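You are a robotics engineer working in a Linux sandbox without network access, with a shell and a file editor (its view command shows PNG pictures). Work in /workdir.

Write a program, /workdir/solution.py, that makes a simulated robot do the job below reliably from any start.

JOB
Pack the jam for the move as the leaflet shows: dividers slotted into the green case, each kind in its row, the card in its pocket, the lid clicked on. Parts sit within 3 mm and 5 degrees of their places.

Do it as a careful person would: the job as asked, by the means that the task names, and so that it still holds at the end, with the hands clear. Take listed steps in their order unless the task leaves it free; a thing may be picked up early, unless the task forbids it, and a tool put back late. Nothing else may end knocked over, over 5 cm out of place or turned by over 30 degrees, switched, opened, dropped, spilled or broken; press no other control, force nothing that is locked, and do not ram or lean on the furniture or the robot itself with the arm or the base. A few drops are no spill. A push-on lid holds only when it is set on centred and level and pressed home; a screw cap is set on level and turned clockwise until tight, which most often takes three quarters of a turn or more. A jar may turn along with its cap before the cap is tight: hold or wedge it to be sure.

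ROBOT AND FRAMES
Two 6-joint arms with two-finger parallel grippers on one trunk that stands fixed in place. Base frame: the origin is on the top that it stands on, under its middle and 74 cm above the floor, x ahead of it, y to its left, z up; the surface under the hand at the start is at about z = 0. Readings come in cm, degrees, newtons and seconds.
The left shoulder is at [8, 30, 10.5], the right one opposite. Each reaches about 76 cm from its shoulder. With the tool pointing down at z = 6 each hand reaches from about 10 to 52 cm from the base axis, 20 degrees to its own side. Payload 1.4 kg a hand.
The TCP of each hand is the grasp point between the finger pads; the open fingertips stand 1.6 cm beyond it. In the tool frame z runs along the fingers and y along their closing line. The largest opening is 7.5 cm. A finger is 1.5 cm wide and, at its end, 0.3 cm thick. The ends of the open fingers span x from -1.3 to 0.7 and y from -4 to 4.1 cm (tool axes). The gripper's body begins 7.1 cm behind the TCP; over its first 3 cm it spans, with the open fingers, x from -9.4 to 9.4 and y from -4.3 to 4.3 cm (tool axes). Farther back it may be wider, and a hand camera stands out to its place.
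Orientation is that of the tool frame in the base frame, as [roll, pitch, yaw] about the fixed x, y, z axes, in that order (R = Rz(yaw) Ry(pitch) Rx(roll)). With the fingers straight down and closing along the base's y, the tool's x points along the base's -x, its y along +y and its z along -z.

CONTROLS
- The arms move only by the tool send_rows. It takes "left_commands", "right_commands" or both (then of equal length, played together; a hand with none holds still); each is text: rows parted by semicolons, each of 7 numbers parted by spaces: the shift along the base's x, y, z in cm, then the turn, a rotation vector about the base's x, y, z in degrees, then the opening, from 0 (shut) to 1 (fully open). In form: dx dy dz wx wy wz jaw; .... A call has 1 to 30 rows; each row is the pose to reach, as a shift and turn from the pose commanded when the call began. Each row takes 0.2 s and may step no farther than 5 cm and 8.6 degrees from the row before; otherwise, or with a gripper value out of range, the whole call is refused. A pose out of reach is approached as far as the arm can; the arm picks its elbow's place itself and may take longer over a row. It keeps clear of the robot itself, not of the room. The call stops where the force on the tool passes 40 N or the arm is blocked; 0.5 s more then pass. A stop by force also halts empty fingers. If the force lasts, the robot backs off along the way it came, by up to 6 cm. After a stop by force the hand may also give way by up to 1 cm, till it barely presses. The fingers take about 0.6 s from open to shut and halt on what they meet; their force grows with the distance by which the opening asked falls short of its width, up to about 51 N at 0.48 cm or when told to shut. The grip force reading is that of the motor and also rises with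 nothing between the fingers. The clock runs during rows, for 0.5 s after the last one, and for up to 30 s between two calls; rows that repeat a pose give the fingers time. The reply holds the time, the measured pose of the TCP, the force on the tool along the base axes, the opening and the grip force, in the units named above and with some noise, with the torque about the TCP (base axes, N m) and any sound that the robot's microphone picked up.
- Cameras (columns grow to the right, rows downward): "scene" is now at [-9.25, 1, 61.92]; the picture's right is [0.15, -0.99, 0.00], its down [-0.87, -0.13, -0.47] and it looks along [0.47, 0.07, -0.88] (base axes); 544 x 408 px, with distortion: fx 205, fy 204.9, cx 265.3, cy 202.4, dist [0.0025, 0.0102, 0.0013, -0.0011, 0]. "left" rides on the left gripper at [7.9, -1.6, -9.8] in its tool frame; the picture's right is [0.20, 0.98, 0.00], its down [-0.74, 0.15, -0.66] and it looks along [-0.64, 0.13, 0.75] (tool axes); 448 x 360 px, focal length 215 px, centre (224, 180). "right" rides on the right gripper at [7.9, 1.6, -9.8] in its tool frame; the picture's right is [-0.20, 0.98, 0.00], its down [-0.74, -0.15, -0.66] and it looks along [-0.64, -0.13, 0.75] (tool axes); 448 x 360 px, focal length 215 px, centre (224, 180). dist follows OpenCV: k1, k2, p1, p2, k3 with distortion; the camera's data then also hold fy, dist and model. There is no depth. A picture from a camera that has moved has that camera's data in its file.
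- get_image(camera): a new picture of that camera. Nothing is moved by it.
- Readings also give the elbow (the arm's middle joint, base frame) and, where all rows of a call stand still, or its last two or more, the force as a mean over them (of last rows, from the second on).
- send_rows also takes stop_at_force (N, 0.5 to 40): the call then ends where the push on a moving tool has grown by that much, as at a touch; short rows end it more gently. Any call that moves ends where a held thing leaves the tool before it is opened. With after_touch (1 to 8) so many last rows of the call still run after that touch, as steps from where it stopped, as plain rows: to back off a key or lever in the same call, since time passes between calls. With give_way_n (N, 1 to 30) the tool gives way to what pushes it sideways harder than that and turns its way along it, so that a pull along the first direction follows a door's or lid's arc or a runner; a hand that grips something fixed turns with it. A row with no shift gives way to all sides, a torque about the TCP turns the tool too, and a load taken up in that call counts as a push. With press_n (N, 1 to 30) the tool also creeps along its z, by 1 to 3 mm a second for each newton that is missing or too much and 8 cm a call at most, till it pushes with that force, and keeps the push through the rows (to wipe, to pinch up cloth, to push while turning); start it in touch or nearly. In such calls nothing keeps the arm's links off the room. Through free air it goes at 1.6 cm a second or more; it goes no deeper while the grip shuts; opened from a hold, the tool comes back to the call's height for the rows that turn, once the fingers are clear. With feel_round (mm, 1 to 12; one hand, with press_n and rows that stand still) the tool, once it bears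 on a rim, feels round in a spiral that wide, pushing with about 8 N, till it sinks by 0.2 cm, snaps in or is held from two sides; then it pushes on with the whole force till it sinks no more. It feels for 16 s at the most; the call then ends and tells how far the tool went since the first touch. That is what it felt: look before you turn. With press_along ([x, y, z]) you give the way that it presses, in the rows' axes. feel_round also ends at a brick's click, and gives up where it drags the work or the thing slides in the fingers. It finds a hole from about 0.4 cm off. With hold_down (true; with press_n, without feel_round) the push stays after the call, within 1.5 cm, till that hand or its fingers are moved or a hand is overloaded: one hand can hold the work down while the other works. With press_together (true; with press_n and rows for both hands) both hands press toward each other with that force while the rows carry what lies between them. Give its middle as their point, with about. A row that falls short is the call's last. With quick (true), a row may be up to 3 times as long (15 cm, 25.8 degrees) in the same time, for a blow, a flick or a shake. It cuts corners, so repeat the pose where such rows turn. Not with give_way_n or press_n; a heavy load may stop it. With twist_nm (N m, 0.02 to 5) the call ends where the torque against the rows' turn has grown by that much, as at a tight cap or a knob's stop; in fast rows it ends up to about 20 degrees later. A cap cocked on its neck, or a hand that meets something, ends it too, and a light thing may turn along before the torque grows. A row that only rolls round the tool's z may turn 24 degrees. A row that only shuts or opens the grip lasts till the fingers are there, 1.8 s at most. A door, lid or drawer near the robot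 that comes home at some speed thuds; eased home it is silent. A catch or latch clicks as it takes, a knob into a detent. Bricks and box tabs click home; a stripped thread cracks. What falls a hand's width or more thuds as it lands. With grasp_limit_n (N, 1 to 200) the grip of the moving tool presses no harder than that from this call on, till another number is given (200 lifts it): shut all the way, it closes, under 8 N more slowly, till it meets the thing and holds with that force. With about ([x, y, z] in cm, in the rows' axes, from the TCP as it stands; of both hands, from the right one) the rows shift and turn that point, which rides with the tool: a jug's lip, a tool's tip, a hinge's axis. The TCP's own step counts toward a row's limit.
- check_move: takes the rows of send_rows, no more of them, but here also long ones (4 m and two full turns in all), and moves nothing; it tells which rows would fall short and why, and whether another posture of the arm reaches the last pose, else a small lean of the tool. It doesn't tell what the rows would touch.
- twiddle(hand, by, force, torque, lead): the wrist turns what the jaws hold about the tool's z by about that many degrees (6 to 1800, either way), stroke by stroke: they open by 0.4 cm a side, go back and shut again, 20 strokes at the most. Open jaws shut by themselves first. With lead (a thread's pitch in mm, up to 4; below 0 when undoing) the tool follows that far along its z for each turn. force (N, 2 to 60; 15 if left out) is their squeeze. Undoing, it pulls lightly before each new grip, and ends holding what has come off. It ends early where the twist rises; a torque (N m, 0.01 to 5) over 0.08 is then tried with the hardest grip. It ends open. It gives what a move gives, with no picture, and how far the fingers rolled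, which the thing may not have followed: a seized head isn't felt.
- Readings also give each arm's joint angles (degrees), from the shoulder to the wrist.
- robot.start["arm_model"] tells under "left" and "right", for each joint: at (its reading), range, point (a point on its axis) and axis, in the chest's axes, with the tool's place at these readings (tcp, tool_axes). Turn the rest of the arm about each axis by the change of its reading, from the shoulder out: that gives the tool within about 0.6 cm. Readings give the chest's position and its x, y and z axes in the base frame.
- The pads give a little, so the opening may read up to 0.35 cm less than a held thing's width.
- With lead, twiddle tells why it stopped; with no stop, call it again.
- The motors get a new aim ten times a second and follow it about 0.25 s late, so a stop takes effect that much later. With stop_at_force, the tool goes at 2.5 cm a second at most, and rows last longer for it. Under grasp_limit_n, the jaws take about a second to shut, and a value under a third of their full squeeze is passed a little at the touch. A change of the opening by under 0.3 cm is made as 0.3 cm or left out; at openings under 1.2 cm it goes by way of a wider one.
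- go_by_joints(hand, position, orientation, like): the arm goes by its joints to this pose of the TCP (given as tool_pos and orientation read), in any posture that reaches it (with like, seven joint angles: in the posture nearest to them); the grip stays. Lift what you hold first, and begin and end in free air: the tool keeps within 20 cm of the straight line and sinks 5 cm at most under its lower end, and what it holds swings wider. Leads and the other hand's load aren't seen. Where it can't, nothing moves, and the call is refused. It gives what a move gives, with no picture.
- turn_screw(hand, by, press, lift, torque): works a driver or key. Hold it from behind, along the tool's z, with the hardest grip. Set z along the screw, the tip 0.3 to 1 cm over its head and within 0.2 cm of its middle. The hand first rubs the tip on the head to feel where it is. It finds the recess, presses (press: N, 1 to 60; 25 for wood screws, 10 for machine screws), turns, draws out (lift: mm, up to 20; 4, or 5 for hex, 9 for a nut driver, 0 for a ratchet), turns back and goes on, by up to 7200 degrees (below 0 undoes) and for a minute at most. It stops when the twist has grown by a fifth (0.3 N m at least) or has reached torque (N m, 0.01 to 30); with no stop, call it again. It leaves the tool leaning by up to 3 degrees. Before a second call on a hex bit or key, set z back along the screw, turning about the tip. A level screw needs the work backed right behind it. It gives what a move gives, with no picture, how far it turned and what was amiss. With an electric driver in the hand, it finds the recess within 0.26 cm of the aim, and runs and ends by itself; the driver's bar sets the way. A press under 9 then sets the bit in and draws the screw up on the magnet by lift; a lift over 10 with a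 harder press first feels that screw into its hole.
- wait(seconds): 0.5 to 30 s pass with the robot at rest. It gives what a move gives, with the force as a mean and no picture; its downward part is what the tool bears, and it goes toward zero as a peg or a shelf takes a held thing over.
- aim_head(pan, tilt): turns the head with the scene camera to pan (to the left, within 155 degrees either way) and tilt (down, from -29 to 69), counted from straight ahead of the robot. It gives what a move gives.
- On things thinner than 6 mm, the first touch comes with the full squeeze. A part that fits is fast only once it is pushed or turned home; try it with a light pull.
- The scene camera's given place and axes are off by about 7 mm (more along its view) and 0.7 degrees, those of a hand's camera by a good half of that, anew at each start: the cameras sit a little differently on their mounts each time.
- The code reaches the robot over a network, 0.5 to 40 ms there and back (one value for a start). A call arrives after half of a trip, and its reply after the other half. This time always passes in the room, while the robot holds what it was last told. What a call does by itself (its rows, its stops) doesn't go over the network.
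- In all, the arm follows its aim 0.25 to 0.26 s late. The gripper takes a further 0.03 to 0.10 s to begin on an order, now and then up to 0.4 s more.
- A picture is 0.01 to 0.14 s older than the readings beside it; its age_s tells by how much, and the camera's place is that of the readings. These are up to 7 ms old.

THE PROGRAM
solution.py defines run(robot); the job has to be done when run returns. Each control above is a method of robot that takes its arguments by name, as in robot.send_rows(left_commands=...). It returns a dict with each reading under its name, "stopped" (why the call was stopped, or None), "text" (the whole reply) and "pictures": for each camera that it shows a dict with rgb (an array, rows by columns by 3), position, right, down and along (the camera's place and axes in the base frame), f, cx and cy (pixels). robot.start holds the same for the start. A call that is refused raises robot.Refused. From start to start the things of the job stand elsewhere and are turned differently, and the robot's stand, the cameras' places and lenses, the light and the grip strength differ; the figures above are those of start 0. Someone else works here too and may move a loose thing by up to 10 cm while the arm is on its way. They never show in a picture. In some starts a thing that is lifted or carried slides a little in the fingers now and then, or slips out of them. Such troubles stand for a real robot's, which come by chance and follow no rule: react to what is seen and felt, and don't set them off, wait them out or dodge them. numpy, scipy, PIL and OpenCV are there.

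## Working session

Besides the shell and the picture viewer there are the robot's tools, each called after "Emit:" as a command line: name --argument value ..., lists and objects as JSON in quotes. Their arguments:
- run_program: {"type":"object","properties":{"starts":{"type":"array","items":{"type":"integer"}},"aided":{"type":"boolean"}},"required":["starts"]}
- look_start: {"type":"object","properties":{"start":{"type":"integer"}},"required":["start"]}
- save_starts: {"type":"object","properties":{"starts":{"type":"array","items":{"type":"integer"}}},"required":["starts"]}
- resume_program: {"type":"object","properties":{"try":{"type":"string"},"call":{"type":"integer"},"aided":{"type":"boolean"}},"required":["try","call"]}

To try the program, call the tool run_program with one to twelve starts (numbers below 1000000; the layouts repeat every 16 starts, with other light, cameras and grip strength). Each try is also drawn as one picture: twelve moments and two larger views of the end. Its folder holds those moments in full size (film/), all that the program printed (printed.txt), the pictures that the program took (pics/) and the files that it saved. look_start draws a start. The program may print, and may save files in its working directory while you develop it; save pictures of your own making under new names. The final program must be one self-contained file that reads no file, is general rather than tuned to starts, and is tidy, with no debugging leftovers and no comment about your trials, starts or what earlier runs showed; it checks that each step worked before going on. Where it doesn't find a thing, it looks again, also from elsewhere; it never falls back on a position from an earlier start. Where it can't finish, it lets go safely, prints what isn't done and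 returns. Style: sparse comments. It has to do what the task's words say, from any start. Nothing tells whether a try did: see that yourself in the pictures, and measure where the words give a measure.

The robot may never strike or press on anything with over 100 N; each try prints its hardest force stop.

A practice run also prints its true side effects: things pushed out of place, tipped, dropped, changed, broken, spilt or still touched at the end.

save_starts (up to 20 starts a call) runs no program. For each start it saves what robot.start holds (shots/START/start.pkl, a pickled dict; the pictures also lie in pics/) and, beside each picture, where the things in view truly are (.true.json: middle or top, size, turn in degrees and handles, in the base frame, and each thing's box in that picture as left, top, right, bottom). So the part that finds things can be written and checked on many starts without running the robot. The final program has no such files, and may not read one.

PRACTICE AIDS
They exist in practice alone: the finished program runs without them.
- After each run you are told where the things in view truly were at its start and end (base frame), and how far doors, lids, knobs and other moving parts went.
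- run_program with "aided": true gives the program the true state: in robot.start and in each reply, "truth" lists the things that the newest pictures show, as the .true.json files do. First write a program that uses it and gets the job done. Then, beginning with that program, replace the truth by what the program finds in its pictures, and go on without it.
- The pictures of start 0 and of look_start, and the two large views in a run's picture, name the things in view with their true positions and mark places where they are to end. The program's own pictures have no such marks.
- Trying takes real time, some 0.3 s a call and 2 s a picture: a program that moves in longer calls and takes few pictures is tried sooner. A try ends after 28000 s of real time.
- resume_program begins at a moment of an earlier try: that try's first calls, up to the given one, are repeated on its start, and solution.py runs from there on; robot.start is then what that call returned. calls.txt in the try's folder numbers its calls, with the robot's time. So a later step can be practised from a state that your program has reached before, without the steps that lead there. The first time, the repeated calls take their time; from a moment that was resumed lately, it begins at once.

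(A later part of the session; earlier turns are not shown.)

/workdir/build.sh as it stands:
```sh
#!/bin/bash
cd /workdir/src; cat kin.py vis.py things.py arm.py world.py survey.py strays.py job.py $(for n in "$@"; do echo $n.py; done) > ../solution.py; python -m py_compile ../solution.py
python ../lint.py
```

Emit:
run_program --starts '[80,81,82,83,84,85,86,87,88,89,90,91]' --aided true

```text
start 80: the program ran to its end; ended at 1046 s after 725 calls; force stops 0; side effects: none; picture: runs/046_start80/film.png
truly, at the start (base frame, cm): jam case middle [27.1, 15.1, 2.6], turned -90.0 degrees; white divider middle [36.7, -4.5, 3.0], turned 155.0 degrees; blue divider middle [34.2, -9.9, 3.0], turned 155.0 degrees; white divider middle [35.4, -7.2, 3.0], turned 155.0 degrees; blue divider middle [32.9, -12.7, 3.0], turned 155.0 degrees; fragile card middle [31.6, -15.4, 4.2], turned 155.0 degrees; cherry jam jar middle [24.1, 32.4, 3.4], turned -98.0 degrees; cherry jam jar middle [43.3, 37.4, 3.4], turned 53.0 degrees; peach jam jar middle [34.2, 34.0, 3.4], turned -115.0 degrees; peach jam jar middle [14.2, 47.1, 3.4], turned -55.0 degrees; peach jam jar middle [34.7, 46.8, 3.4], turned -75.0 degrees; fig jam jar middle [0.3, 18.0, 3.4], turned -115.0 degrees; fig jam jar middle [25.7, 54.9, 3.4], turned 25.0 degrees; fig jam jar middle [10.9, 9.5, 3.4], turned -38.0 degrees; clear lid middle [27.7, -33.6, 2.8], turned -169.0 degrees; slotted block middle [34.2, -9.9, 1.1], turned -115.0 degrees
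truly, at the end (base frame, cm): jam case middle [27.1, 15.1, 2.6], turned -90.0 degrees; white divider middle [30.7, 15.1, 2.6], turned 90.0 degrees; blue divider middle [27.7, 12.1, 2.6], turned -180.0 degrees; white divider middle [24.7, 15.1, 2.6], turned 90.0 degrees; blue divider middle [27.7, 18.0, 2.6], turned -180.0 degrees; fragile card middle [17.4, 15.0, 3.8], turned -90.0 degrees; cherry jam jar middle [33.6, 20.9, 3.8], turned -159.0 degrees; cherry jam jar middle [33.5, 15.1, 3.8], turned 93.0 degrees; cherry jam jar middle [33.7, 9.2, 3.8], turned -7.0 degrees; peach jam jar middle [27.6, 15.2, 3.8], turned -161.0 degrees; peach jam jar middle [27.6, 20.9, 3.8], turned 169.0 degrees; peach jam jar middle [27.8, 9.3, 3.8], turned -150.0 degrees; fig jam jar middle [21.7, 20.9, 3.8], turned -71.0 degrees; fig jam jar middle [21.7, 15.2, 3.8], turned -65.0 degrees; fig jam jar middle [21.7, 9.2, 3.8], turned 6.0 degrees; clear lid middle [27.7, 15.1, 7.2], turned -90.0 degrees
FINAL  w5 b5 w5 b5 f10 cj10 cj10 cj10 pj14 pj14 pj14 fj14 fj14 fj10 c0
 1 drops 5 troubles
END t=1046/1335

start 81: the program ran to its end; ended at 961 s after 699 calls; force stops 0; side effects: none; picture: runs/046_start81/film.png
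truly, at the start (base frame, cm): jam case middle [35.5, -16.2, 2.6], turned -90.0 degrees; white divider middle [28.3, -30.8, 3.0], turned -178.0 degrees; blue divider middle [28.5, -36.8, 3.0], turned -178.0 degrees; white divider middle [28.4, -33.8, 3.0], turned -178.0 degrees; blue divider middle [28.6, -39.8, 3.0], turned -178.0 degrees; fragile card middle [28.7, -42.8, 4.2], turned -178.0 degrees; cherry jam jar middle [38.1, -0.1, 3.4], turned -13.0 degrees; cherry jam jar middle [18.0, -21.1, 3.4], turned 46.0 degrees; cherry jam jar middle [29.0, 7.3, 3.4], turned 109.0 degrees; peach jam jar middle [43.3, 15.8, 3.4], turned -120.0 degrees; peach jam jar middle [21.5, 30.2, 3.4], turned -65.0 degrees; peach jam jar middle [8.3, 12.3, 3.4], turned -13.0 degrees; fig jam jar middle [46.0, 5.5, 3.4], turned -18.0 degrees; fig jam jar middle [58.1, 12.4, 3.4], turned 179.0 degrees; fig jam jar middle [20.6, -13.1, 3.4], turned -95.0 degrees; clear lid middle [37.4, -62.9, 2.8], turned 140.0 degrees
truly, at the end (base frame, cm): jam case middle [35.5, -16.2, 2.6], turned -90.0 degrees; white divider middle [39.1, -16.2, 2.6], turned -90.0 degrees; blue divider middle [36.1, -19.1, 2.6], turned -180.0 degrees; white divider middle [33.2, -16.2, 2.6], turned -90.0 degrees; blue divider middle [36.2, -13.3, 2.6], turned -180.0 degrees; fragile card middle [25.9, -16.3, 3.8], turned -90.0 degrees; cherry jam jar middle [41.9, -10.3, 3.8], turned -14.0 degrees; cherry jam jar middle [42.0, -22.0, 3.8], turned 90.0 degrees; cherry jam jar middle [42.0, -16.2, 3.8], turned 78.0 degrees; peach jam jar middle [36.0, -10.3, 3.8], turned -135.0 degrees; peach jam jar middle [36.1, -22.1, 3.8], turned 159.0 degrees; peach jam jar middle [36.0, -16.2, 3.8], turned -29.0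 degrees; fig jam jar middle [30.3, -10.3, 3.8], turned -33.0 degrees; fig jam jar middle [30.2, -22.1, 3.8], turned 148.0 degrees; fig jam jar middle [30.2, -16.2, 3.8], turned -95.0 degrees; clear lid middle [36.1, -16.2, 7.2], turned -90.0 degrees
FINAL  w5 b5 w5 b11 f14 cj10 cj10 cj0 pj10 pj0 pj10 fj10 fj0 fj0 c0
 0 drops 0 troubles
END t=960/1313

start 82: the program ran to its end; ended at 1005 s after 716 calls; force stops 0; side effects: none; picture: runs/046_start82/film.png
truly, at the start (base frame, cm): jam case middle [37.5, -16.7, 2.6], turned 13.0 degrees; white divider middle [34.5, -33.7, 3.0], turned -166.0 degrees; blue divider middle [36.0, -39.5, 3.0], turned -166.0 degrees; white divider middle [35.3, -36.6, 3.0], turned -166.0 degrees; blue divider middle [36.8, -42.4, 3.0], turned -166.0 degrees; fragile card middle [37.5, -45.3, 4.2], turned -166.0 degrees; cherry jam jar middle [21.6, 24.3, 3.4], turned 51.0 degrees; cherry jam jar middle [18.8, -10.5, 3.4], turned -86.0 degrees; cherry jam jar middle [35.5, 7.9, 3.4], turned -13.0 degrees; peach jam jar middle [8.7, 5.9, 3.4], turned 17.0 degrees; peach jam jar middle [59.4, 9.5, 3.4], turned -24.0 degrees; peach jam jar middle [18.1, 0.9, 3.4], turned -10.0 degrees; fig jam jar middle [37.1, -0.2, 3.4], turned -88.0 degrees; fig jam jar middle [30.7, 31.1, 3.4], turned 121.0 degrees; fig jam jar middle [38.9, 17.2, 3.4], turned 42.0 degrees; clear lid middle [33.6, -62.6, 2.8], turned 9.0 degrees
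truly, at the end (base frame, cm): jam case middle [37.6, -16.7, 2.6], turned 13.0 degrees; white divider middle [36.7, -13.3, 2.6], turned -167.0 degrees; blue divider middle [40.3, -15.5, 2.6], turned -77.0 degrees; white divider middle [38.1, -19.0, 2.6], turned -167.0 degrees; blue divider middle [34.6, -16.8, 2.6], turned -77.0 degrees; fragile card middle [39.8, -26.0, 3.8], turned -166.0 degrees; cherry jam jar middle [41.8, -9.0, 3.8], turned 21.0 degrees; cherry jam jar middle [30.3, -11.8, 3.8], turned -102.0 degrees; cherry jam jar middle [36.1, -10.4, 3.8], turned -30.0 degrees; peach jam jar middle [37.3, -16.2, 3.8], turned 1.0 degrees; peach jam jar middle [43.2, -14.7, 3.8], turned -133.0 degrees; peach jam jar middle [31.7, -17.4, 3.8], turned -26.0 degrees; fig jam jar middle [32.9, -23.2, 3.8], turned -120.0 degrees; fig jam jar middle [38.9, -21.8, 3.8], turned 0.0 degrees; fig jam jar middle [44.4, -20.5, 3.8], turned -4.0 degrees; clear lid middle [37.4, -16.1, 7.2], turned 13.0 degrees
FINAL  w12 b6 w3 b2 f15 cj10 cj14 cj5 pj19 pj9 pj5 fj14 fj13 fj15 c7
 2 drops 2 troubles
END t=1005/1333

start 83: the program ran to its end; ended at 890 s after 656 calls; force stops 0; side effects: none; picture: runs/046_start83/film.png
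truly, at the start (base frame, cm): jam case middle [35.4, -3.4, 2.6], turned 89.0 degrees; white divider middle [39.4, -20.6, 3.0], turned 176.0 degrees; blue divider middle [39.1, -26.6, 3.0], turned 176.0 degrees; white divider middle [39.2, -23.6, 3.0], turned 176.0 degrees; blue divider middle [38.9, -29.6, 3.0], turned 176.0 degrees; fragile card middle [38.7, -32.6, 4.2], turned 176.0 degrees; cherry jam jar middle [25.6, 34.2, 3.4], turned 83.0 degrees; cherry jam jar middle [33.6, 11.9, 3.4], turned 15.0 degrees; cherry jam jar middle [38.1, 36.8, 3.4], turned -149.0 degrees; peach jam jar middle [28.5, 24.7, 3.4], turned 140.0 degrees; peach jam jar middle [54.7, 18.9, 3.4], turned -16.0 degrees; peach jam jar middle [51.0, 36.2, 3.4], turned -102.0 degrees; fig jam jar middle [43.4, 12.2, 3.4], turned 139.0 degrees; fig jam jar middle [17.4, -18.1, 3.4], turned 58.0 degrees; fig jam jar middle [5.8, 8.4, 3.4], turned 96.0 degrees; clear lid middle [34.4, -52.2, 2.8], turned 47.0 degrees
truly, at the end (base frame, cm): jam case middle [35.4, -3.4, 2.6], turned 89.0 degrees; white divider middle [31.8, -3.4, 2.6], turned -91.0 degrees; blue divider middle [34.7, -0.4, 2.6], turned 179.0 degrees; white divider middle [37.7, -3.4, 2.6], turned -91.0 degrees; blue divider middle [34.7, -6.3, 2.6], turned 179.0 degrees; fragile card middle [45.1, -3.6, 3.8], turned -90.0 degrees; cherry jam jar middle [28.7, -3.3, 3.8], turned 20.0 degrees; cherry jam jar middle [28.7, -9.3, 3.8], turned 12.0 degrees; cherry jam jar middle [28.8, 2.6, 3.8], turned 149.0 degrees; peach jam jar middle [34.7, 2.6, 3.8], turned 108.0 degrees; peach jam jar middle [34.6, -9.2, 3.8], turned -33.0 degrees; peach jam jar middle [34.8, -3.3, 3.8], turned -149.0 degrees; fig jam jar middle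 [40.8, 2.4, 3.8], turned 121.0 degrees; fig jam jar middle [40.5, -9.3, 3.8], turned 86.0 degrees; fig jam jar middle [40.5, -3.4, 3.8], turned 169.0 degrees; clear lid middle [34.8, -3.4, 7.2], turned 89.0 degrees
FINAL  w8 b16 w6 b6 f3 cj20 cj15 cj20 pj22 pj13 pj9 fj1 fj13 fj22 c1
 0 drops 0 troubles
END t=890/1209

start 84: the program ran to its end; ended at 1007 s after 717 calls; force stops 0; side effects: none; picture: runs/046_start84/film.png
truly, at the start (base frame, cm): jam case middle [36.6, -21.4, 2.6], turned -82.0 degrees; white divider middle [27.6, -35.6, 3.0], turned -178.0 degrees; blue divider middle [27.8, -41.6, 3.0], turned -178.0 degrees; white divider middle [27.7, -38.6, 3.0], turned -178.0 degrees; blue divider middle [27.9, -44.6, 3.0], turned -178.0 degrees; cherry jam jar middle [16.0, 2.6, 3.4], turned 96.0 degrees; cherry jam jar middle [24.9, -2.3, 3.4], turned -9.0 degrees; cherry jam jar middle [46.3, -5.6, 3.4], turned -121.0 degrees; peach jam jar middle [9.3, 11.7, 3.4], turned 85.0 degrees; peach jam jar middle [18.5, -17.7, 3.4], turned 131.0 degrees; peach jam jar middle [35.2, -4.4, 3.4], turned 62.0 degrees; fig jam jar middle [41.2, 10.9, 3.4], turned -87.0 degrees; fig jam jar middle [54.5, 15.2, 3.4], turned -18.0 degrees; fig jam jar middle [28.1, 5.3, 3.4], turned 110.0 degrees; clear lid middle [31.8, -65.1, 2.8], turned -72.0 degrees; slotted block middle [27.8, -41.6, 1.1], turned -88.0 degrees
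truly, at the end (base frame, cm): jam case middle [36.6, -21.4, 2.6], turned -82.0 degrees; white divider middle [40.1, -20.9, 2.6], turned -82.0 degrees; blue divider middle [37.6, -24.3, 2.6], turned -172.0 degrees; white divider middle [34.3, -21.7, 2.6], turned -82.0 degrees; blue divider middle [36.8, -18.4, 2.6], turned -173.0 degrees; fragile card middle [27.1, -22.8, 3.8], turned -82.0 degrees; cherry jam jar middle [42.2, -14.6, 3.8], turned 73.0 degrees; cherry jam jar middle [42.9, -20.5, 3.8], turned -62.0 degrees; cherry jam jar middle [43.8, -26.3, 3.8], turned -144.0 degrees; peach jam jar middle [37.9, -27.2, 3.8], turned 32.0 degrees; peach jam jar middle [36.3, -15.5, 3.8], turned -169.0 degrees; peach jam jar middle [37.1, -21.3, 3.8], turned 38.0 degrees; fig jam jar middle [30.5, -16.3, 3.8], turned -82.0 degrees; fig jam jar middle [32.0, -27.9, 3.8], turned -149.0 degrees; fig jam jar middle [31.2, -22.0, 3.8], turned 71.0 degrees; clear lid middle [37.2, -21.3, 7.2], turned 98.0 degrees
FINAL  w2 b6 w4 b2 f12 cj6 cj14 cj7 pj12 pj8 pj10 fj3 fj19 fj20 c2
 2 drops 2 troubles
END t=1007/1366

start 85: the program ran to its end; ended at 857 s after 638 calls; force stops 0; side effects: none; picture: runs/046_start85/film.png
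truly, at the start (base frame, cm): jam case middle [24.5, -16.1, 2.6], turned -72.0 degrees; white divider middle [31.9, -34.1, 3.0], turned 170.0 degrees; blue divider middle [30.9, -40.0, 3.0], turned 170.0 degrees; white divider middle [31.4, -37.0, 3.0], turned 170.0 degrees; blue divider middle [30.4, -42.9, 3.0], turned 170.0 degrees; cherry jam jar middle [38.6, 30.6, 3.4], turned 168.0 degrees; cherry jam jar middle [35.4, 9.0, 3.4], turned 51.0 degrees; cherry jam jar middle [48.1, 17.7, 3.4], turned -122.0 degrees; peach jam jar middle [9.0, 11.8, 3.4], turned 18.0 degrees; peach jam jar middle [32.9, 1.1, 3.4], turned -75.0 degrees; peach jam jar middle [34.3, 21.9, 3.4], turned 45.0 degrees; fig jam jar middle [44.4, -1.5, 3.4], turned 108.0 degrees; fig jam jar middle [44.7, -24.3, 3.4], turned 134.0 degrees; fig jam jar middle [44.8, -11.4, 3.4], turned 54.0 degrees; clear lid middle [34.8, -63.2, 2.8], turned 178.0 degrees; slotted block middle [30.9, -40.0, 1.1], turned -100.0 degrees
truly, at the end (base frame, cm): jam case middle [24.5, -16.1, 2.6], turned -72.0 degrees; white divider middle [27.8, -15.0, 2.6], turned -72.0 degrees; blue divider middle [26.0, -18.7, 2.6], turned -162.0 degrees; white divider middle [22.2, -16.8, 2.6], turned -72.0 degrees; blue divider middle [24.1, -13.1, 2.6], turned -163.0 degrees; fragile card middle [15.1, -19.1, 3.8], turned -72.0 degrees; cherry jam jar middle [29.0, -8.5, 3.8], turned 113.0 degrees; cherry jam jar middle [30.7, -14.1, 3.8], turned 26.0 degrees; cherry jam jar middle [32.3, -19.6, 3.8], turned -162.0 degrees; peach jam jar middle [26.7, -21.5, 3.8], turned -51.0 degrees; peach jam jar middle [24.9, -15.8, 3.8], turned -85.0 degrees; peach jam jar middle [23.2, -10.1, 3.8], turned -14.0 degrees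; fig jam jar middle [21.2, -23.3, 3.8], turned 114.0 degrees; fig jam jar middle [19.3, -17.6, 3.8], turned 168.0 degrees; fig jam jar middle [17.6, -12.1, 3.8], turned 89.0 degrees; clear lid middle [25.0, -15.9, 7.2], turned -72.0 degrees
FINAL  w8 b3 w7 b6 f17/3 cj14 cj2 cj23 pj20 pj21 pj21 fj10 fj21 fj4 c7
 0 drops 1 troubles
END t=857/1140

start 86: the program ran to its end; ended at 786 s after 602 calls; force stops 0; side effects: none; picture: runs/046_start86/film.png
truly, at the start (base frame, cm): jam case middle [21.6, 2.7, 2.6], turned -1.0 degrees; white divider middle [31.2, -12.9, 3.0], turned 158.0 degrees; blue divider middle [28.9, -18.4, 3.0], turned 158.0 degrees; white divider middle [30.0, -15.6, 3.0], turned 158.0 degrees; blue divider middle [27.7, -21.2, 3.0], turned 158.0 degrees; fragile card middle [26.6, -24.0, 4.2], turned 158.0 degrees; cherry jam jar middle [53.7, 48.6, 3.4], turned 113.0 degrees; cherry jam jar middle [30.9, 23.9, 3.4], turned 53.0 degrees; cherry jam jar middle [37.6, -2.5, 3.4], turned 7.0 degrees; peach jam jar middle [16.1, 47.3, 3.4], turned 14.0 degrees; peach jam jar middle [35.8, 11.4, 3.4], turned -11.0 degrees; peach jam jar middle [24.5, 47.5, 3.4], turned -55.0 degrees; fig jam jar middle [45.8, 14.1, 3.4], turned -169.0 degrees; fig jam jar middle [16.1, 23.0, 3.4], turned -130.0 degrees; fig jam jar middle [42.3, 34.7, 3.4], turned 3.0 degrees; clear lid middle [39.6, -44.9, 2.8], turned 150.0 degrees
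truly, at the end (base frame, cm): jam case middle [21.6, 2.7, 2.6], turned -1.0 degrees; white divider middle [21.6, 6.2, 2.6], turned 179.0 degrees; blue divider middle [24.5, 3.2, 2.6], turned -91.0 degrees; white divider middle [21.5, 0.3, 2.6], turned 179.0 degrees; blue divider middle [18.6, 3.2, 2.6], turned -91.0 degrees; fragile card middle [21.5, -7.0, 3.8], turned 180.0 degrees; cherry jam jar middle [15.8, 9.3, 3.8], turned 24.0 degrees; cherry jam jar middle [21.7, 9.3, 3.8], turned 9.0 degrees; cherry jam jar middle [27.4, 9.2, 3.8], turned 8.0 degrees; peach jam jar middle [15.8, 3.3, 3.8], turned -149.0 degrees; peach jam jar middle [27.6, 3.3, 3.8], turned -24.0 degrees; peach jam jar middle [21.6, 3.4, 3.8], turned -127.0 degrees; fig jam jar middle [27.5, -2.6, 3.8], turned 162.0 degrees; fig jam jar middle [15.6, -2.5, 3.8], turned -164.0 degrees; fig jam jar middle [21.5, -2.6, 3.8], turned -70.0 degrees; clear lid middle [21.6, 3.3, 7.2], turned 179.0 degrees
FINAL  w8 b8 w8 b16 f7 cj1 cj10 cj24 pj14 pj14 pj10 fj14 fj1 fj1 c1
 0 drops 1 troubles
END t=786/1091

start 87: the program ran to its end; ended at 917 s after 674 calls; force stops 0; side effects: none; picture: runs/046_start87/film.png
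truly, at the start (base frame, cm): jam case middle [31.5, -19.3, 2.6], turned -88.0 degrees; white divider middle [33.2, -32.8, 3.0], turned -175.0 degrees; blue divider middle [33.7, -38.7, 3.0], turned -175.0 degrees; white divider middle [33.4, -35.7, 3.0], turned -175.0 degrees; blue divider middle [33.9, -41.7, 3.0], turned -175.0 degrees; fragile card middle [34.2, -44.7, 4.2], turned -175.0 degrees; cherry jam jar middle [39.0, 10.3, 3.4], turned 112.0 degrees; cherry jam jar middle [12.0, -8.1, 3.4], turned 155.0 degrees; cherry jam jar middle [62.6, 11.9, 3.4], turned 97.0 degrees; peach jam jar middle [30.0, 15.2, 3.4], turned 51.0 degrees; peach jam jar middle [14.9, 11.1, 3.4], turned 98.0 degrees; peach jam jar middle [52.2, 20.7, 3.4], turned -149.0 degrees; fig jam jar middle [23.4, 4.2, 3.4], turned -37.0 degrees; fig jam jar middle [43.2, -0.1, 3.4], turned -113.0 degrees; fig jam jar middle [39.5, 22.6, 3.4], turned -47.0 degrees; clear lid middle [15.6, -56.3, 2.8], turned -5.0 degrees
truly, at the end (base frame, cm): jam case middle [31.5, -19.3, 2.6], turned -88.0 degrees; blue divider middle [32.1, -22.2, 2.6], turned -178.0 degrees; white divider middle [29.1, -19.3, 2.6], turned -88.0 degrees; blue divider middle [32.0, -16.3, 2.6], turned -178.0 degrees; fragile card middle [21.6, -19.6, 3.8], turned -88.0 degrees; cherry jam jar middle [37.7, -13.2, 3.8], turned 114.0 degrees; cherry jam jar middle [38.0, -19.0, 3.8], turned 97.0 degrees; cherry jam jar middle [38.0, -24.9, 3.8], turned -6.0 degrees; peach jam jar middle [31.9, -13.4, 3.8], turned 38.0 degrees; peach jam jar middle [32.0, -19.3, 3.8], turned 40.0 degrees; peach jam jar middle [32.1, -25.1, 3.8], turned 79.0 degrees; fig jam jar middle [26.1, -19.3, 3.8], turned -66.0 degrees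; fig jam jar middle [25.9, -13.5, 3.8], turned -111.0 degrees; fig jam jar middle [26.2, -25.3, 3.8], turned -165.0 degrees; clear lid middle [32.1, -19.3, 7.2], turned 92.0 degrees; slotted block middle [33.7, -38.6, 1.1], turned -85.0 degrees
FINAL  w5 b11 w10 b3 f21/4 cj9 cj7 cj21 pj2 pj10 pj22 fj21 fj13 fj22 c2
 0 drops 0 troubles
END t=917/1237

start 88: the program ran to its end; ended at 824 s after 622 calls; force stops 0; side effects: none; picture: runs/046_start88/film.png
truly, at the start (base frame, cm): jam case middle [33.5, -8.2, 2.6], turned -91.0 degrees; white divider middle [30.6, -22.4, 3.0], turned 175.0 degrees; blue divider middle [30.1, -28.3, 3.0], turned 175.0 degrees; white divider middle [30.3, -25.4, 3.0], turned 175.0 degrees; blue divider middle [29.8, -31.3, 3.0], turned 175.0 degrees; fragile card middle [29.6, -34.3, 4.2], turned 175.0 degrees; cherry jam jar middle [35.5, 17.4, 3.4], turned 116.0 degrees; cherry jam jar middle [56.5, 13.6, 3.4], turned 75.0 degrees; cherry jam jar middle [44.8, 25.9, 3.4], turned 110.0 degrees; peach jam jar middle [49.8, 36.1, 3.4], turned -23.0 degrees; peach jam jar middle [27.9, 17.5, 3.4], turned 5.0 degrees; peach jam jar middle [32.9, 29.8, 3.4], turned 142.0 degrees; fig jam jar middle [18.8, 21.1, 3.4], turned 33.0 degrees; fig jam jar middle [15.8, -1.0, 3.4], turned -81.0 degrees; fig jam jar middle [20.4, 11.3, 3.4], turned 154.0 degrees; clear lid middle [36.7, -52.7, 2.8], turned -138.0 degrees
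truly, at the end (base frame, cm): jam case middle [33.6, -8.2, 2.6], turned -91.0 degrees; white divider middle [37.1, -8.2, 2.6], turned -91.0 degrees; blue divider middle [34.2, -11.2, 2.6], turned 180.0 degrees; white divider middle [31.2, -8.1, 2.6], turned -91.0 degrees; blue divider middle [34.2, -5.2, 2.6], turned 180.0 degrees; fragile card middle [23.9, -8.2, 3.8], turned -90.0 degrees; cherry jam jar middle [40.0, -8.1, 3.8], turned 87.0 degrees; cherry jam jar middle [39.9, -14.0, 3.8], turned 75.0 degrees; cherry jam jar middle [40.1, -2.2, 3.8], turned 65.0 degrees; peach jam jar middle [34.2, -8.1, 3.8], turned -83.0 degrees; peach jam jar middle [34.0, -14.1, 3.8], turned -10.0 degrees; peach jam jar middle [34.1, -2.3, 3.8], turned 98.0 degrees; fig jam jar middle [28.2, -14.2, 3.8], turned 3.0 degrees; fig jam jar middle [28.2, -8.2, 3.8], turned -125.0 degrees; fig jam jar middle [28.3, -2.2, 3.8], turned 154.0 degrees; clear lid middle [34.2, -8.2, 7.2], turned -90.0 degrees
FINAL  w8 b7 w8 b8 f17 cj24 cj23 cj24 pj11 pj10 pj20 fj19 fj14 fj10 c1
 0 drops 0 troubles
END t=824/1142

start 89: the program ran to its end; ended at 782 s after 593 calls; force stops 0; side effects: none; picture: runs/046_start89/film.png
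truly, at the start (base frame, cm): jam case middle [36.2, 22.2, 2.6], turned -179.0 degrees; white divider middle [32.3, 6.7, 3.0], turned 179.0 degrees; blue divider middle [32.2, 0.7, 3.0], turned 179.0 degrees; white divider middle [32.3, 3.7, 3.0], turned 179.0 degrees; blue divider middle [32.2, -2.3, 3.0], turned 179.0 degrees; fragile card middle [32.1, -5.3, 4.2], turned 179.0 degrees; cherry jam jar middle [6.7, 51.1, 3.4], turned -83.0 degrees; cherry jam jar middle [21.9, 49.2, 3.4], turned -166.0 degrees; cherry jam jar middle [29.2, 38.7, 3.4], turned 117.0 degrees; peach jam jar middle [19.8, 61.2, 3.4], turned 120.0 degrees; peach jam jar middle [21.6, 24.6, 3.4], turned -96.0 degrees; peach jam jar middle [52.2, 51.1, 3.4], turned 56.0 degrees; fig jam jar middle [41.7, 39.2, 3.4], turned -94.0 degrees; fig jam jar middle [34.6, 47.5, 3.4], turned 158.0 degrees; fig jam jar middle [33.0, 57.9, 3.4], turned -118.0 degrees; clear lid middle [44.7, -22.8, 2.8], turned -47.0 degrees
truly, at the end (base frame, cm): jam case middle [36.2, 22.2, 2.6], turned -179.0 degrees; white divider middle [36.3, 18.6, 2.6], turned -179.0 degrees; blue divider middle [33.2, 21.5, 2.6], turned 91.0 degrees; white divider middle [36.1, 24.5, 2.6], turned -179.0 degrees; blue divider middle [39.1, 21.6, 2.6], turned 91.0 degrees; fragile card middle [35.9, 31.8, 3.8], turned -179.0 degrees; cherry jam jar middle [30.4, 15.7, 3.8], turned 145.0 degrees; cherry jam jar middle [36.3, 15.7, 3.8], turned 91.0 degrees; cherry jam jar middle [42.1, 15.8, 3.8], turned 44.0 degrees; peach jam jar middle [30.2, 21.5, 3.8], turned 2.0 degrees; peach jam jar middle [36.0, 21.6, 3.8], turned -139.0 degrees; peach jam jar middle [42.1, 21.7, 3.8], turned -2.0 degrees; fig jam jar middle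 [41.9, 27.7, 3.8], turned -137.0 degrees; fig jam jar middle [36.0, 27.5, 3.8], turned 160.0 degrees; fig jam jar middle [30.0, 27.5, 3.8], turned 170.0 degrees; clear lid middle [36.2, 21.6, 7.2], turned -179.0 degrees
FINAL  w6 b8 w8 b8 f16 cj10 cj1 cj11 pj11 pj21 pj1 fj14 fj11 fj23 c1
 0 drops 0 troubles
END t=782/1088

start 90: the program ran to its end; ended at 902 s after 686 calls; force stops 0; side effects: none; picture: runs/046_start90/film.png
truly, at the start (base frame, cm): jam case middle [32.9, 1.8, 2.6], turned 103.0 degrees; white divider middle [33.0, -13.0, 3.0], turned -180.0 degrees; blue divider middle [33.0, -19.0, 3.0], turned 180.0 degrees; white divider middle [33.0, -16.0, 3.0], turned -180.0 degrees; blue divider middle [33.0, -22.0, 3.0], turned 180.0 degrees; fragile card middle [33.0, -25.0, 4.2], turned -180.0 degrees; cherry jam jar middle [32.0, 39.7, 3.4], turned -57.0 degrees; cherry jam jar middle [32.0, 18.7, 3.4], turned 175.0 degrees; cherry jam jar middle [42.7, 27.7, 3.4], turned 70.0 degrees; peach jam jar middle [23.0, 34.8, 3.4], turned 106.0 degrees; peach jam jar middle [43.2, 40.8, 3.4], turned -105.0 degrees; fig jam jar middle [13.8, 18.7, 3.4], turned 156.0 degrees; fig jam jar middle [33.0, 28.5, 3.4], turned -121.0 degrees; fig jam jar middle [24.9, 20.4, 3.4], turned -6.0 degrees; clear lid middle [44.3, -43.1, 2.8], turned -144.0 degrees; slotted block middle [33.0, -19.0, 1.1], turned -90.0 degrees
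truly, at the end (base frame, cm): jam case middle [32.9, 1.8, 2.6], turned 103.0 degrees; white divider middle [29.4, 1.1, 2.6], turned -77.0 degrees; blue divider middle [31.6, 4.6, 2.6], turned -167.0 degrees; white divider middle [35.1, 2.3, 2.6], turned -77.0 degrees; blue divider middle [32.9, -1.2, 2.6], turned -167.0 degrees; fragile card middle [42.4, 3.8, 3.8], turned -77.0 degrees; cherry jam jar middle [25.2, 6.1, 3.8], turned -118.0 degrees; cherry jam jar middle [27.8, -5.3, 3.8], turned 144.0 degrees; cherry jam jar middle [26.4, 0.5, 3.8], turned 9.0 degrees; peach jam jar middle [32.2, 1.7, 3.8], turned -114.0 degrees; peach jam jar middle [33.6, -4.0, 3.8], turned 30.0 degrees; peach jam jar middle [31.0, 7.4, 3.8], turned -150.0 degrees; fig jam jar middle [39.2, -2.8, 3.8], turned 155.0 degrees; fig jam jar middle [36.8, 8.9, 3.8], turned -151.0 degrees; fig jam jar middle [38.0, 3.0, 3.8], turned -22.0 degrees; clear lid middle [32.3, 1.7, 7.2], turned -77.0 degrees
FINAL  w11 b8 w9 b8 f19 cj4 cj15 cj23 pj12 pj9 pj2 fj20 fj17 fj6 c4
 0 drops 1 troubles
END t=902/1231

start 91: the program ran to its end; ended at 801 s after 597 calls; force stops 0; side effects: none; picture: runs/046_start91/film.png
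truly, at the start (base frame, cm): jam case middle [33.3, -6.6, 2.6], turned -89.0 degrees; white divider middle [23.4, -24.2, 3.0], turned -151.0 degrees; blue divider middle [26.3, -29.4, 3.0], turned -151.0 degrees; white divider middle [24.8, -26.8, 3.0], turned -151.0 degrees; blue divider middle [27.7, -32.0, 3.0], turned -151.0 degrees; fragile card middle [29.2, -34.6, 4.2], turned -151.0 degrees; cherry jam jar middle [36.4, 12.1, 3.4], turned -40.0 degrees; cherry jam jar middle [14.9, 24.0, 3.4], turned -59.0 degrees; cherry jam jar middle [20.2, 11.1, 3.4], turned -88.0 degrees; peach jam jar middle [60.4, 21.9, 3.4], turned 152.0 degrees; peach jam jar middle [42.1, 37.3, 3.4], turned -63.0 degrees; peach jam jar middle [13.1, 14.8, 3.4], turned 89.0 degrees; fig jam jar middle [46.5, 18.2, 3.4], turned 43.0 degrees; fig jam jar middle [15.6, -12.4, 3.4], turned -104.0 degrees; fig jam jar middle [10.1, -3.3, 3.4], turned 77.0 degrees; clear lid middle [41.5, -52.1, 2.8], turned -19.0 degrees
truly, at the end (base frame, cm): jam case middle [33.3, -6.6, 2.6], turned -89.0 degrees; white divider middle [36.9, -6.5, 2.6], turned -89.0 degrees; blue divider middle [34.1, -9.6, 2.6], turned -179.0 degrees; white divider middle [31.0, -6.7, 2.6], turned -88.0 degrees; blue divider middle [33.8, -3.6, 2.6], turned -179.0 degrees; fragile card middle [23.7, -7.0, 3.8], turned -88.0 degrees; cherry jam jar middle [39.7, -0.4, 3.8], turned -52.0 degrees; cherry jam jar middle [39.8, -12.4, 3.8], turned -116.0 degrees; cherry jam jar middle [39.8, -6.5, 3.8], turned -116.0 degrees; peach jam jar middle [34.2, -12.5, 3.8], turned 125.0 degrees; peach jam jar middle [33.8, -0.6, 3.8], turned -121.0 degrees; peach jam jar middle [33.9, -6.6, 3.8], turned 46.0 degrees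; fig jam jar middle [27.9, -0.8, 3.8], turned 15.0 degrees; fig jam jar middle [28.0, -6.8, 3.8], turned -116.0 degrees; fig jam jar middle [28.2, -12.8, 3.8], turned 50.0 degrees; clear lid middle [33.9, -6.6, 7.2], turned 92.0 degrees
FINAL  w6 b16 w8 b6 f25 cj19 cj10 cj1 pj20 pj9 pj1 fj1 fj11 fj23 c1
 0 drops 0 troubles
END t=801/1070
```

```bash
cd /workdir; for s in 80 82 84 85 86 90; do echo == $s; grep -v "^FINAL\|^RELAY" runs/046_start$s/brief.txt | cut -c1-175; done; grep -c "SEEK case" runs/046_*/debug.txt | tr '\n' ' '; echo; grep -h "^FINAL" runs/0{2[6-9],3[01378],4[26]}*/debug.txt | grep -o " f[0-9/]* " | tr -d '\n'; echo; grep -h "DONE card" runs/046*/debug.txt
```

```text
== 80
TROUBLE 179 the rack is not where it was
LOCATED 198 card (array([ 31.3, -15.5,   4.2]), array([0., 0., 1.]), 'rack') | true [0.49 0.56 0.  ] tilt 7/0
TROUBLE 203 the rack is not where it was
LOCATED 222 card (array([ 31.7, -15.2,   4.6]), array([ 0. , -0.1,  1. ]), 'table') | true [ 0.13  0.32 -0.42] tilt 7/7
RESCUE 1.5 right 0 [2. 0. 6.] tilt 168
TROUBLE 236 the card is not where it was
LOCATED 255 card (array([ 31.7, -15. ,   4.2]), array([0., 0., 1.]), 'rack') | true [0.1  0.07 0.  ] tilt 7/0
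TROUBLE 260 the rack is not where it was
LOCATED 279 card (array([ 31.7, -15.1,   4.7]), array([-0. ,  0.1,  1. ]), 'table') | true [ 0.11  0.23 -0.49] tilt 7/7
RESCUE 1.9 right 0 [2. 0. 6.] tilt 167
HANDOVER 294 1 [ 28. -27. 111.  45.  -6.  87.] t=545
HANDOVER 311 0 [-62. -13. 114.   4.  -5.  36.] t=588
STOP 661 stopped in row 7 (right hand): the held thing left the tool; the comma
drop from [ 27.5  -34.05   8.07]
DROP 662 right lid [ 27.45 -34.01   0.  ] pad [ 27.4  -34.    12.55]
TROUBLE 662 the lid slipped out of the fingers
LOCATED 680 lid (array([ 26.6, -33.7,   2.8]), array([0., 0., 1.]), None) | true [0.85 0.51 0.  ] tilt 0/0
HEARD 711 heard: snap [1.1, 1.1, 26.3] [-1.0, -0.4, 0.3]
== 82
REALIGN 297 right [-0.19 -0.18 -0.5  -0.8   0.69 -0.15] [ 0.07  0.04 -0.13 -0.2   0.12 -0.04]
STOP 412 stopped in row 6 (left hand): the held thing left the tool; the comman
drop from [60.33  9.84  8.24]
DROP 413 left peach jar [60.12  9.94  0.  ] pad [59.95  9.98 14.42]
TROUBLE 413 the peach jar slipped out of the fingers
LOCATED 432 peach jar (array([63.1, 14.5,  2.4]), array([0., 1., 0.]), 'table') | true [-0.53 -0.42  0.05] tilt 90/90
RESCUE 6.0 left 2 [0. 0. 3.] tilt 155
REALIGN 434 left [-0.13  0.06  0.56 -0.19 -0.17  0.49] [-0.01  0.01  0.03 -0.24  0.2   0.24]
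HANDOVER 447 0 [-41. -51. 139.  20.   1. -77.] t=793
REALIGN 449 left [ 0.09  0.02 -0.52  1.09  0.3   0.12] [ 0.01  0.03 -0.47  0.61  0.72  0.16]
REALIGN 454 right [ 0.41 -0.01  0.51  0.48 -0.26 -0.38] [ 0.02 -0.02 -0.07  0.19 -0.16 -0.01]
STOP 490 stopped in row 5 (right hand): the held thing left the tool; the comma
drop from [18.16 -9.06  6.91]
DROP 491 right peach jar [18.14 -9.08  0.  ] pad [18.17 -9.04 13.12]
TROUBLE 491 the peach jar slipped out of the fingers
LOCATED 510 peach jar (array([18.3, -9.6,  3.4]), array([0., 0., 1.]), None) | true [-0.97  0.05  0.  ] tilt 0/0
REALIGN 624 left [-0.06  0.01  0.43 -1.11  0.64  0.23] [ 0.01 -0.01  0.17 -0.73 -0.13 -0.1 ]
HEARD 703 heard: snap [-1.9, -1.5, 22.9] [0.0, 1.0, -1.0]
== 84
SLID 194 card [ 0.07  0.01 -0.38  0.02  0.27  0.01]
STOP 345 stopped in row 7 (right hand): the held thing left the tool; the comma
drop from [ 17.6  -18.15   8.18]
DROP 346 right peach jar [ 17.6  -18.15   0.  ] pad [ 17.66 -18.12  14.5 ]
TROUBLE 346 the peach jar slipped out of the fingers
LOCATED 362 peach jar (array([ 15.6, -24.1,   2.4]), array([0., 1., 0.]), 'table') | true [0.94 0.42 0.05] tilt 90/90
RESCUE 4.5 left 2 [0. 0. 3.] tilt 150
HANDOVER 381 0 [-67. -22. 143. -36.  -1.  55.] t=708
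REALIGN 382 left [-0.09 -0.12 -0.71  1.02  0.56 -0.25] [ 0.09  0.06 -0.47  0.44  0.33  0.18]
HEARD 547 heard: thud [-1.5, -0.8, 0.2] [1.0, 0.0, -0.6]
STOP 547 stopped in row 4 (right hand): the held thing left the tool; the comma
drop from [ 30.89 -25.92  10.04]
DROP 548 right fig jar [ 30.88 -25.96   0.  ] pad [ 30.88 -26.03  16.33]
TROUBLE 548 the fig jar slipped out of the fingers
LOCATED 566 fig jar (array([ 31. , -28.5,   3.8]), array([0., 0., 1.]), 'case') | true [0.89 0.62 0.  ] tilt 0/0
REALIGN 609 left [ 0.24  0.04  0.4   0.6  -1.25  0.41] [-0.06 -0.11  0.29 -0.12 -0.7  -0.37]
HEARD 703 heard: snap [2.5, -1.4, 27.1] [1.1, -0.1, -0.4]
== 85
SLID 192 card [ 0.14  0.02 -0.42  0.02  0.83  0.05]
REALIGN 211 right [-0.41 -0.1   0.46 -0.24  0.03  0.43] [ 0.05 -0.05 -0.16 -0.15 -0.07  0.02]
SLID 279 cherry jar [ 0.11 -0.01  0.63  0.01 -0.18 -0.  ]
TROUBLE 365 the peach jar is not where it was
LOCATED 383 peach jar (array([40.5, 20.4,  3.4]), array([0., 0., 1.]), None) | true [-0.46 -0.96  0.  ] tilt 0/0
REALIGN 458 right [-0.3   0.09  0.61  0.24 -0.89  0.39] [ 0.06  0.15  0.34 -0.07 -0.72 -0.14]
REALIGN 524 right [-0.13 -0.14  0.58 -0.14  0.07  0.14] [ 0.13 -0.05 -0.01  0.2   0.35  0.18]
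SHORT 550 right hand out of reach, approached as far as the arm can row 3 (row 3: the arm would meet the robot's body; short by 0.3 cm and 0.0 degrees)
SHORT 552 right hand out of reach, approached as far as the arm can row 3 (row 3: the arm would meet the robot's body; short by 0.4 cm and 0.0 degrees)
SHORT 553 right hand out of reach, approached as far as the arm can row 2 (row 2: the arm would meet the robot's body; short by 0.5 cm and 2.0 degrees)
SHORT 554 right hand out of reach, approached as far as the arm can row 1 (row 1: the arm would meet the robot's body; short by 0.5 cm and 2.0 degrees)
SHORT 555 right hand out of reach, approached as far as the arm can row 1 (row 1: the arm would meet the robot's body; short by 0.7 cm and 2.0 degrees)
SHORT 556 right hand out of reach, approached as far as the arm can row 2 (row 2: the arm would meet the robot's body; short by 0.4 cm and 2.0 degrees)
SHORT 558 right hand out of reach, approached as far as the arm can row 1 (row 1: the arm would meet the robot's body; short by 0.3 cm and 1.0 degrees)
SHORT 559 right hand out of reach, approached as far as the arm can row 2 (row 2: the arm would meet the robot's body; short by 0.7 cm and 2.0 degrees)
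SHORT 560 right hand out of reach, approached as far as the arm can row 1 (row 1: the arm would meet the robot's body; short by 0.8 cm and 2.0 degrees)
SHORT 561 right hand out of reach, approached as far as the arm can row 1 (row 1: the arm would meet the robot's body; short by 1.1 cm and 2.0 degrees)
SHORT 562 right hand out of reach, approached as far as the arm can row 1 (row 1: the arm would meet the robot's body; short by 0.4 cm and 1.0 degrees)
SHORT 564 right hand out of reach, approached as far as the arm can row 2 (row 2: the arm would meet the robot's body; short by 0.3 cm and 1.0 degrees)
SHORT 565 right hand out of reach, approached as far as the arm can row 2 (row 2: the arm would meet the robot's body; short by 0.7 cm and 1.0 degrees)
SHORT 566 right hand out of reach, approached as far as the arm can row 1 (row 1: the arm would meet the robot's body; short by 0.6 cm and 1.0 degrees)
SHORT 567 right hand out of reach, approached as far as the arm can row 1 (row 1: the arm would meet the robot's body; short by 1.0 cm and 2.0 degrees)
SHORT 568 right hand out of reach, approached as far as the arm can row 1 (row 1: the arm would meet the robot's body; short by 0.4 cm and 0.0 degrees)
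REALIGN 582 right [-0.35  0.19  0.42  0.8  -0.   -0.92] [-0.08  0.11  0.26  0.25 -0.46 -0.17]
HEARD 624 heard: snap [-0.7, 0.7, 24.6] [-0.1, 0.0, 0.5]
== 86
TROUBLE 488 the fig jar is not where it was
LOCATED 504 fig jar (array([18. , 18.5,  3.4]), array([0., 0., 1.]), None) | true [ 1.64 -0.17  0.  ] tilt 0/0
HEARD 588 heard: snap [-1.1, -1.1, 21.0] [0.0, -0.2, 0.5]
== 90
TROUBLE 203 the rack is not where it was
LOCATED 222 card (array([ 33.4, -24. ,   4.2]), array([0., 0., 1.]), 'rack') | true [-0.38 -0.96  0.  ] tilt 0/0
HEARD 672 heard: snap [0.5, -1.5, 21.4] [0.0, -0.1, -0.1]
runs/046_start80/debug.txt:3 runs/046_start81/debug.txt:3 runs/046_start82/debug.txt:3 runs/046_start83/debug.txt:3 runs/046_start84/debug.txt:3 runs/046_start85/debug.txt:3 runs/046_start86/debug.txt:3 runs/046_start87/debug.txt:3 runs/046_start88/debug.txt:3 runs/046_start89/debug.txt:3 runs/046_start90/debug.txt:3 runs/046_start91/debug.txt:3 
 f7  f7  f10  f18  f14  f5  f14/3  f5  f20/3  f3  f3  f10  f20/4  f13  f0  f12  f10  f23  f13  f7  f10/3  f19  f10  f14  f5  f7  f11/3  f12  f7  f10  f10  f13  f19  f14  f14  f19  f10  f12  f16  f7  f10  f16  f16  f10  f12  f5  f12  f17  f4  f17  f16  f19  f10  f1533  f13  f10  f14  f15  f3  f12  f17/3  f7  f21/4  f17  f16  f19  f25 
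 DONE card [-0.01 -0.06 -0.06  0.25  0.18 -0.07] 0.80  | true [  0.1 -10.3   3.8] err [ 0.1  -0.03  0.  ] yaw 0.0 tilt 0.0/0.0
 DONE card [-0.    0.04 -0.14 -0.1  -0.08 -0.34] 0.93  | true [  0.1 -10.2   3.8] err [0.1  0.07 0.  ] yaw 0.0 tilt 0.0/0.0
 DONE card [ 0.01  0.03 -0.08 -0.42  0.18  0.01] 0.84  | true [  0.15 -10.18   3.8 ] err [0.15 0.09 0.  ] yaw 1.0 tilt 0.0/0.0
 DONE card [-0.04 -0.03 -0.16  0.09 -0.19  0.19] 0.81  | true [ -0.03 -10.3    3.8 ] err [-0.03 -0.03  0.  ] yaw 1.0 tilt 0.0/0.0
 DONE card [ 0.02  0.06 -0.12  0.17 -0.11 -0.27] 0.73  | true [  0.06 -10.2    3.8 ] err [0.06 0.07 0.  ] yaw 0.0 tilt 0.0/0.0
 DONE card [ 0.01  0.03 -0.03  3.21  0.07 -0.27] 1.00  | true [ -0.05 -10.47   3.8 ] err [-0.05 -0.2   0.  ] yaw -1.0 tilt 3.0/0.0
 DONE card [-0.   -0.04 -0.08  0.39  0.35  0.02] 0.86  | true [  0.07 -10.3    3.8 ] err [ 0.07 -0.03  0.  ] yaw 1.0 tilt 0.0/0.0
 DONE card [ 0.04  0.   -0.06  3.52  0.24 -0.08] 0.92  | true [ -0.05 -10.5    3.8 ] err [-0.05 -0.23  0.  ] yaw 0.0 tilt 4.0/0.0
 DONE card [ 0.02  0.05 -0.1  -0.1  -0.02 -0.16] 0.73  | true [  0.17 -10.2    3.8 ] err [0.17 0.07 0.  ] yaw 1.0 tilt 0.0/0.0
 DONE card [-0.02  0.04 -0.09 -0.25 -0.41  0.01] 0.84  | true [  0.13 -10.2    3.8 ] err [0.13 0.07 0.  ] yaw 0.0 tilt 0.0/0.0
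 DONE card [-0.02 -0.03 -0.11  0.12  0.14  0.22] 0.67  | true [ -0.02 -10.31   3.8 ] err [-0.02 -0.04  0.  ] yaw 1.0 tilt 0.0/0.0
 DONE card [ 0.01  0.05 -0.12 -0.18 -0.18 -0.12] 0.80  | true [  0.23 -10.21   3.8 ] err [0.23 0.06 0.  ] yaw 1.0 tilt 0.0/0.0
```

```bash
cd /workdir; ./build.sh; cp solution.py old/solution_047_final.py; rm -rf old/src_047; cp -r src old/src_047; wc solution.py; grep -n "truth\|open(\|pickle\|print(" solution.py; awk 'length>120' solution.py | head
```

```text
ATTR? w sum 288
  2324  14432 117104 solution.py
1128:    def in_the_open(self, pic, points):
1137:        amount = np.nan_to_num(self.plan_view(pictures, key, grid)) * self.in_the_open(pictures[-1], grid)
1242:        allowed = self.in_the_open(pictures[-1], grid)
1341:        clutter = (~world.in_the_open(pic, foot - [1.5, 0, 0]) | ~world.on_table(foot, 1.5)
2322:        print('Stopped: %s. Not in place: %s.' % (trouble, ', '.join(missing)))
```

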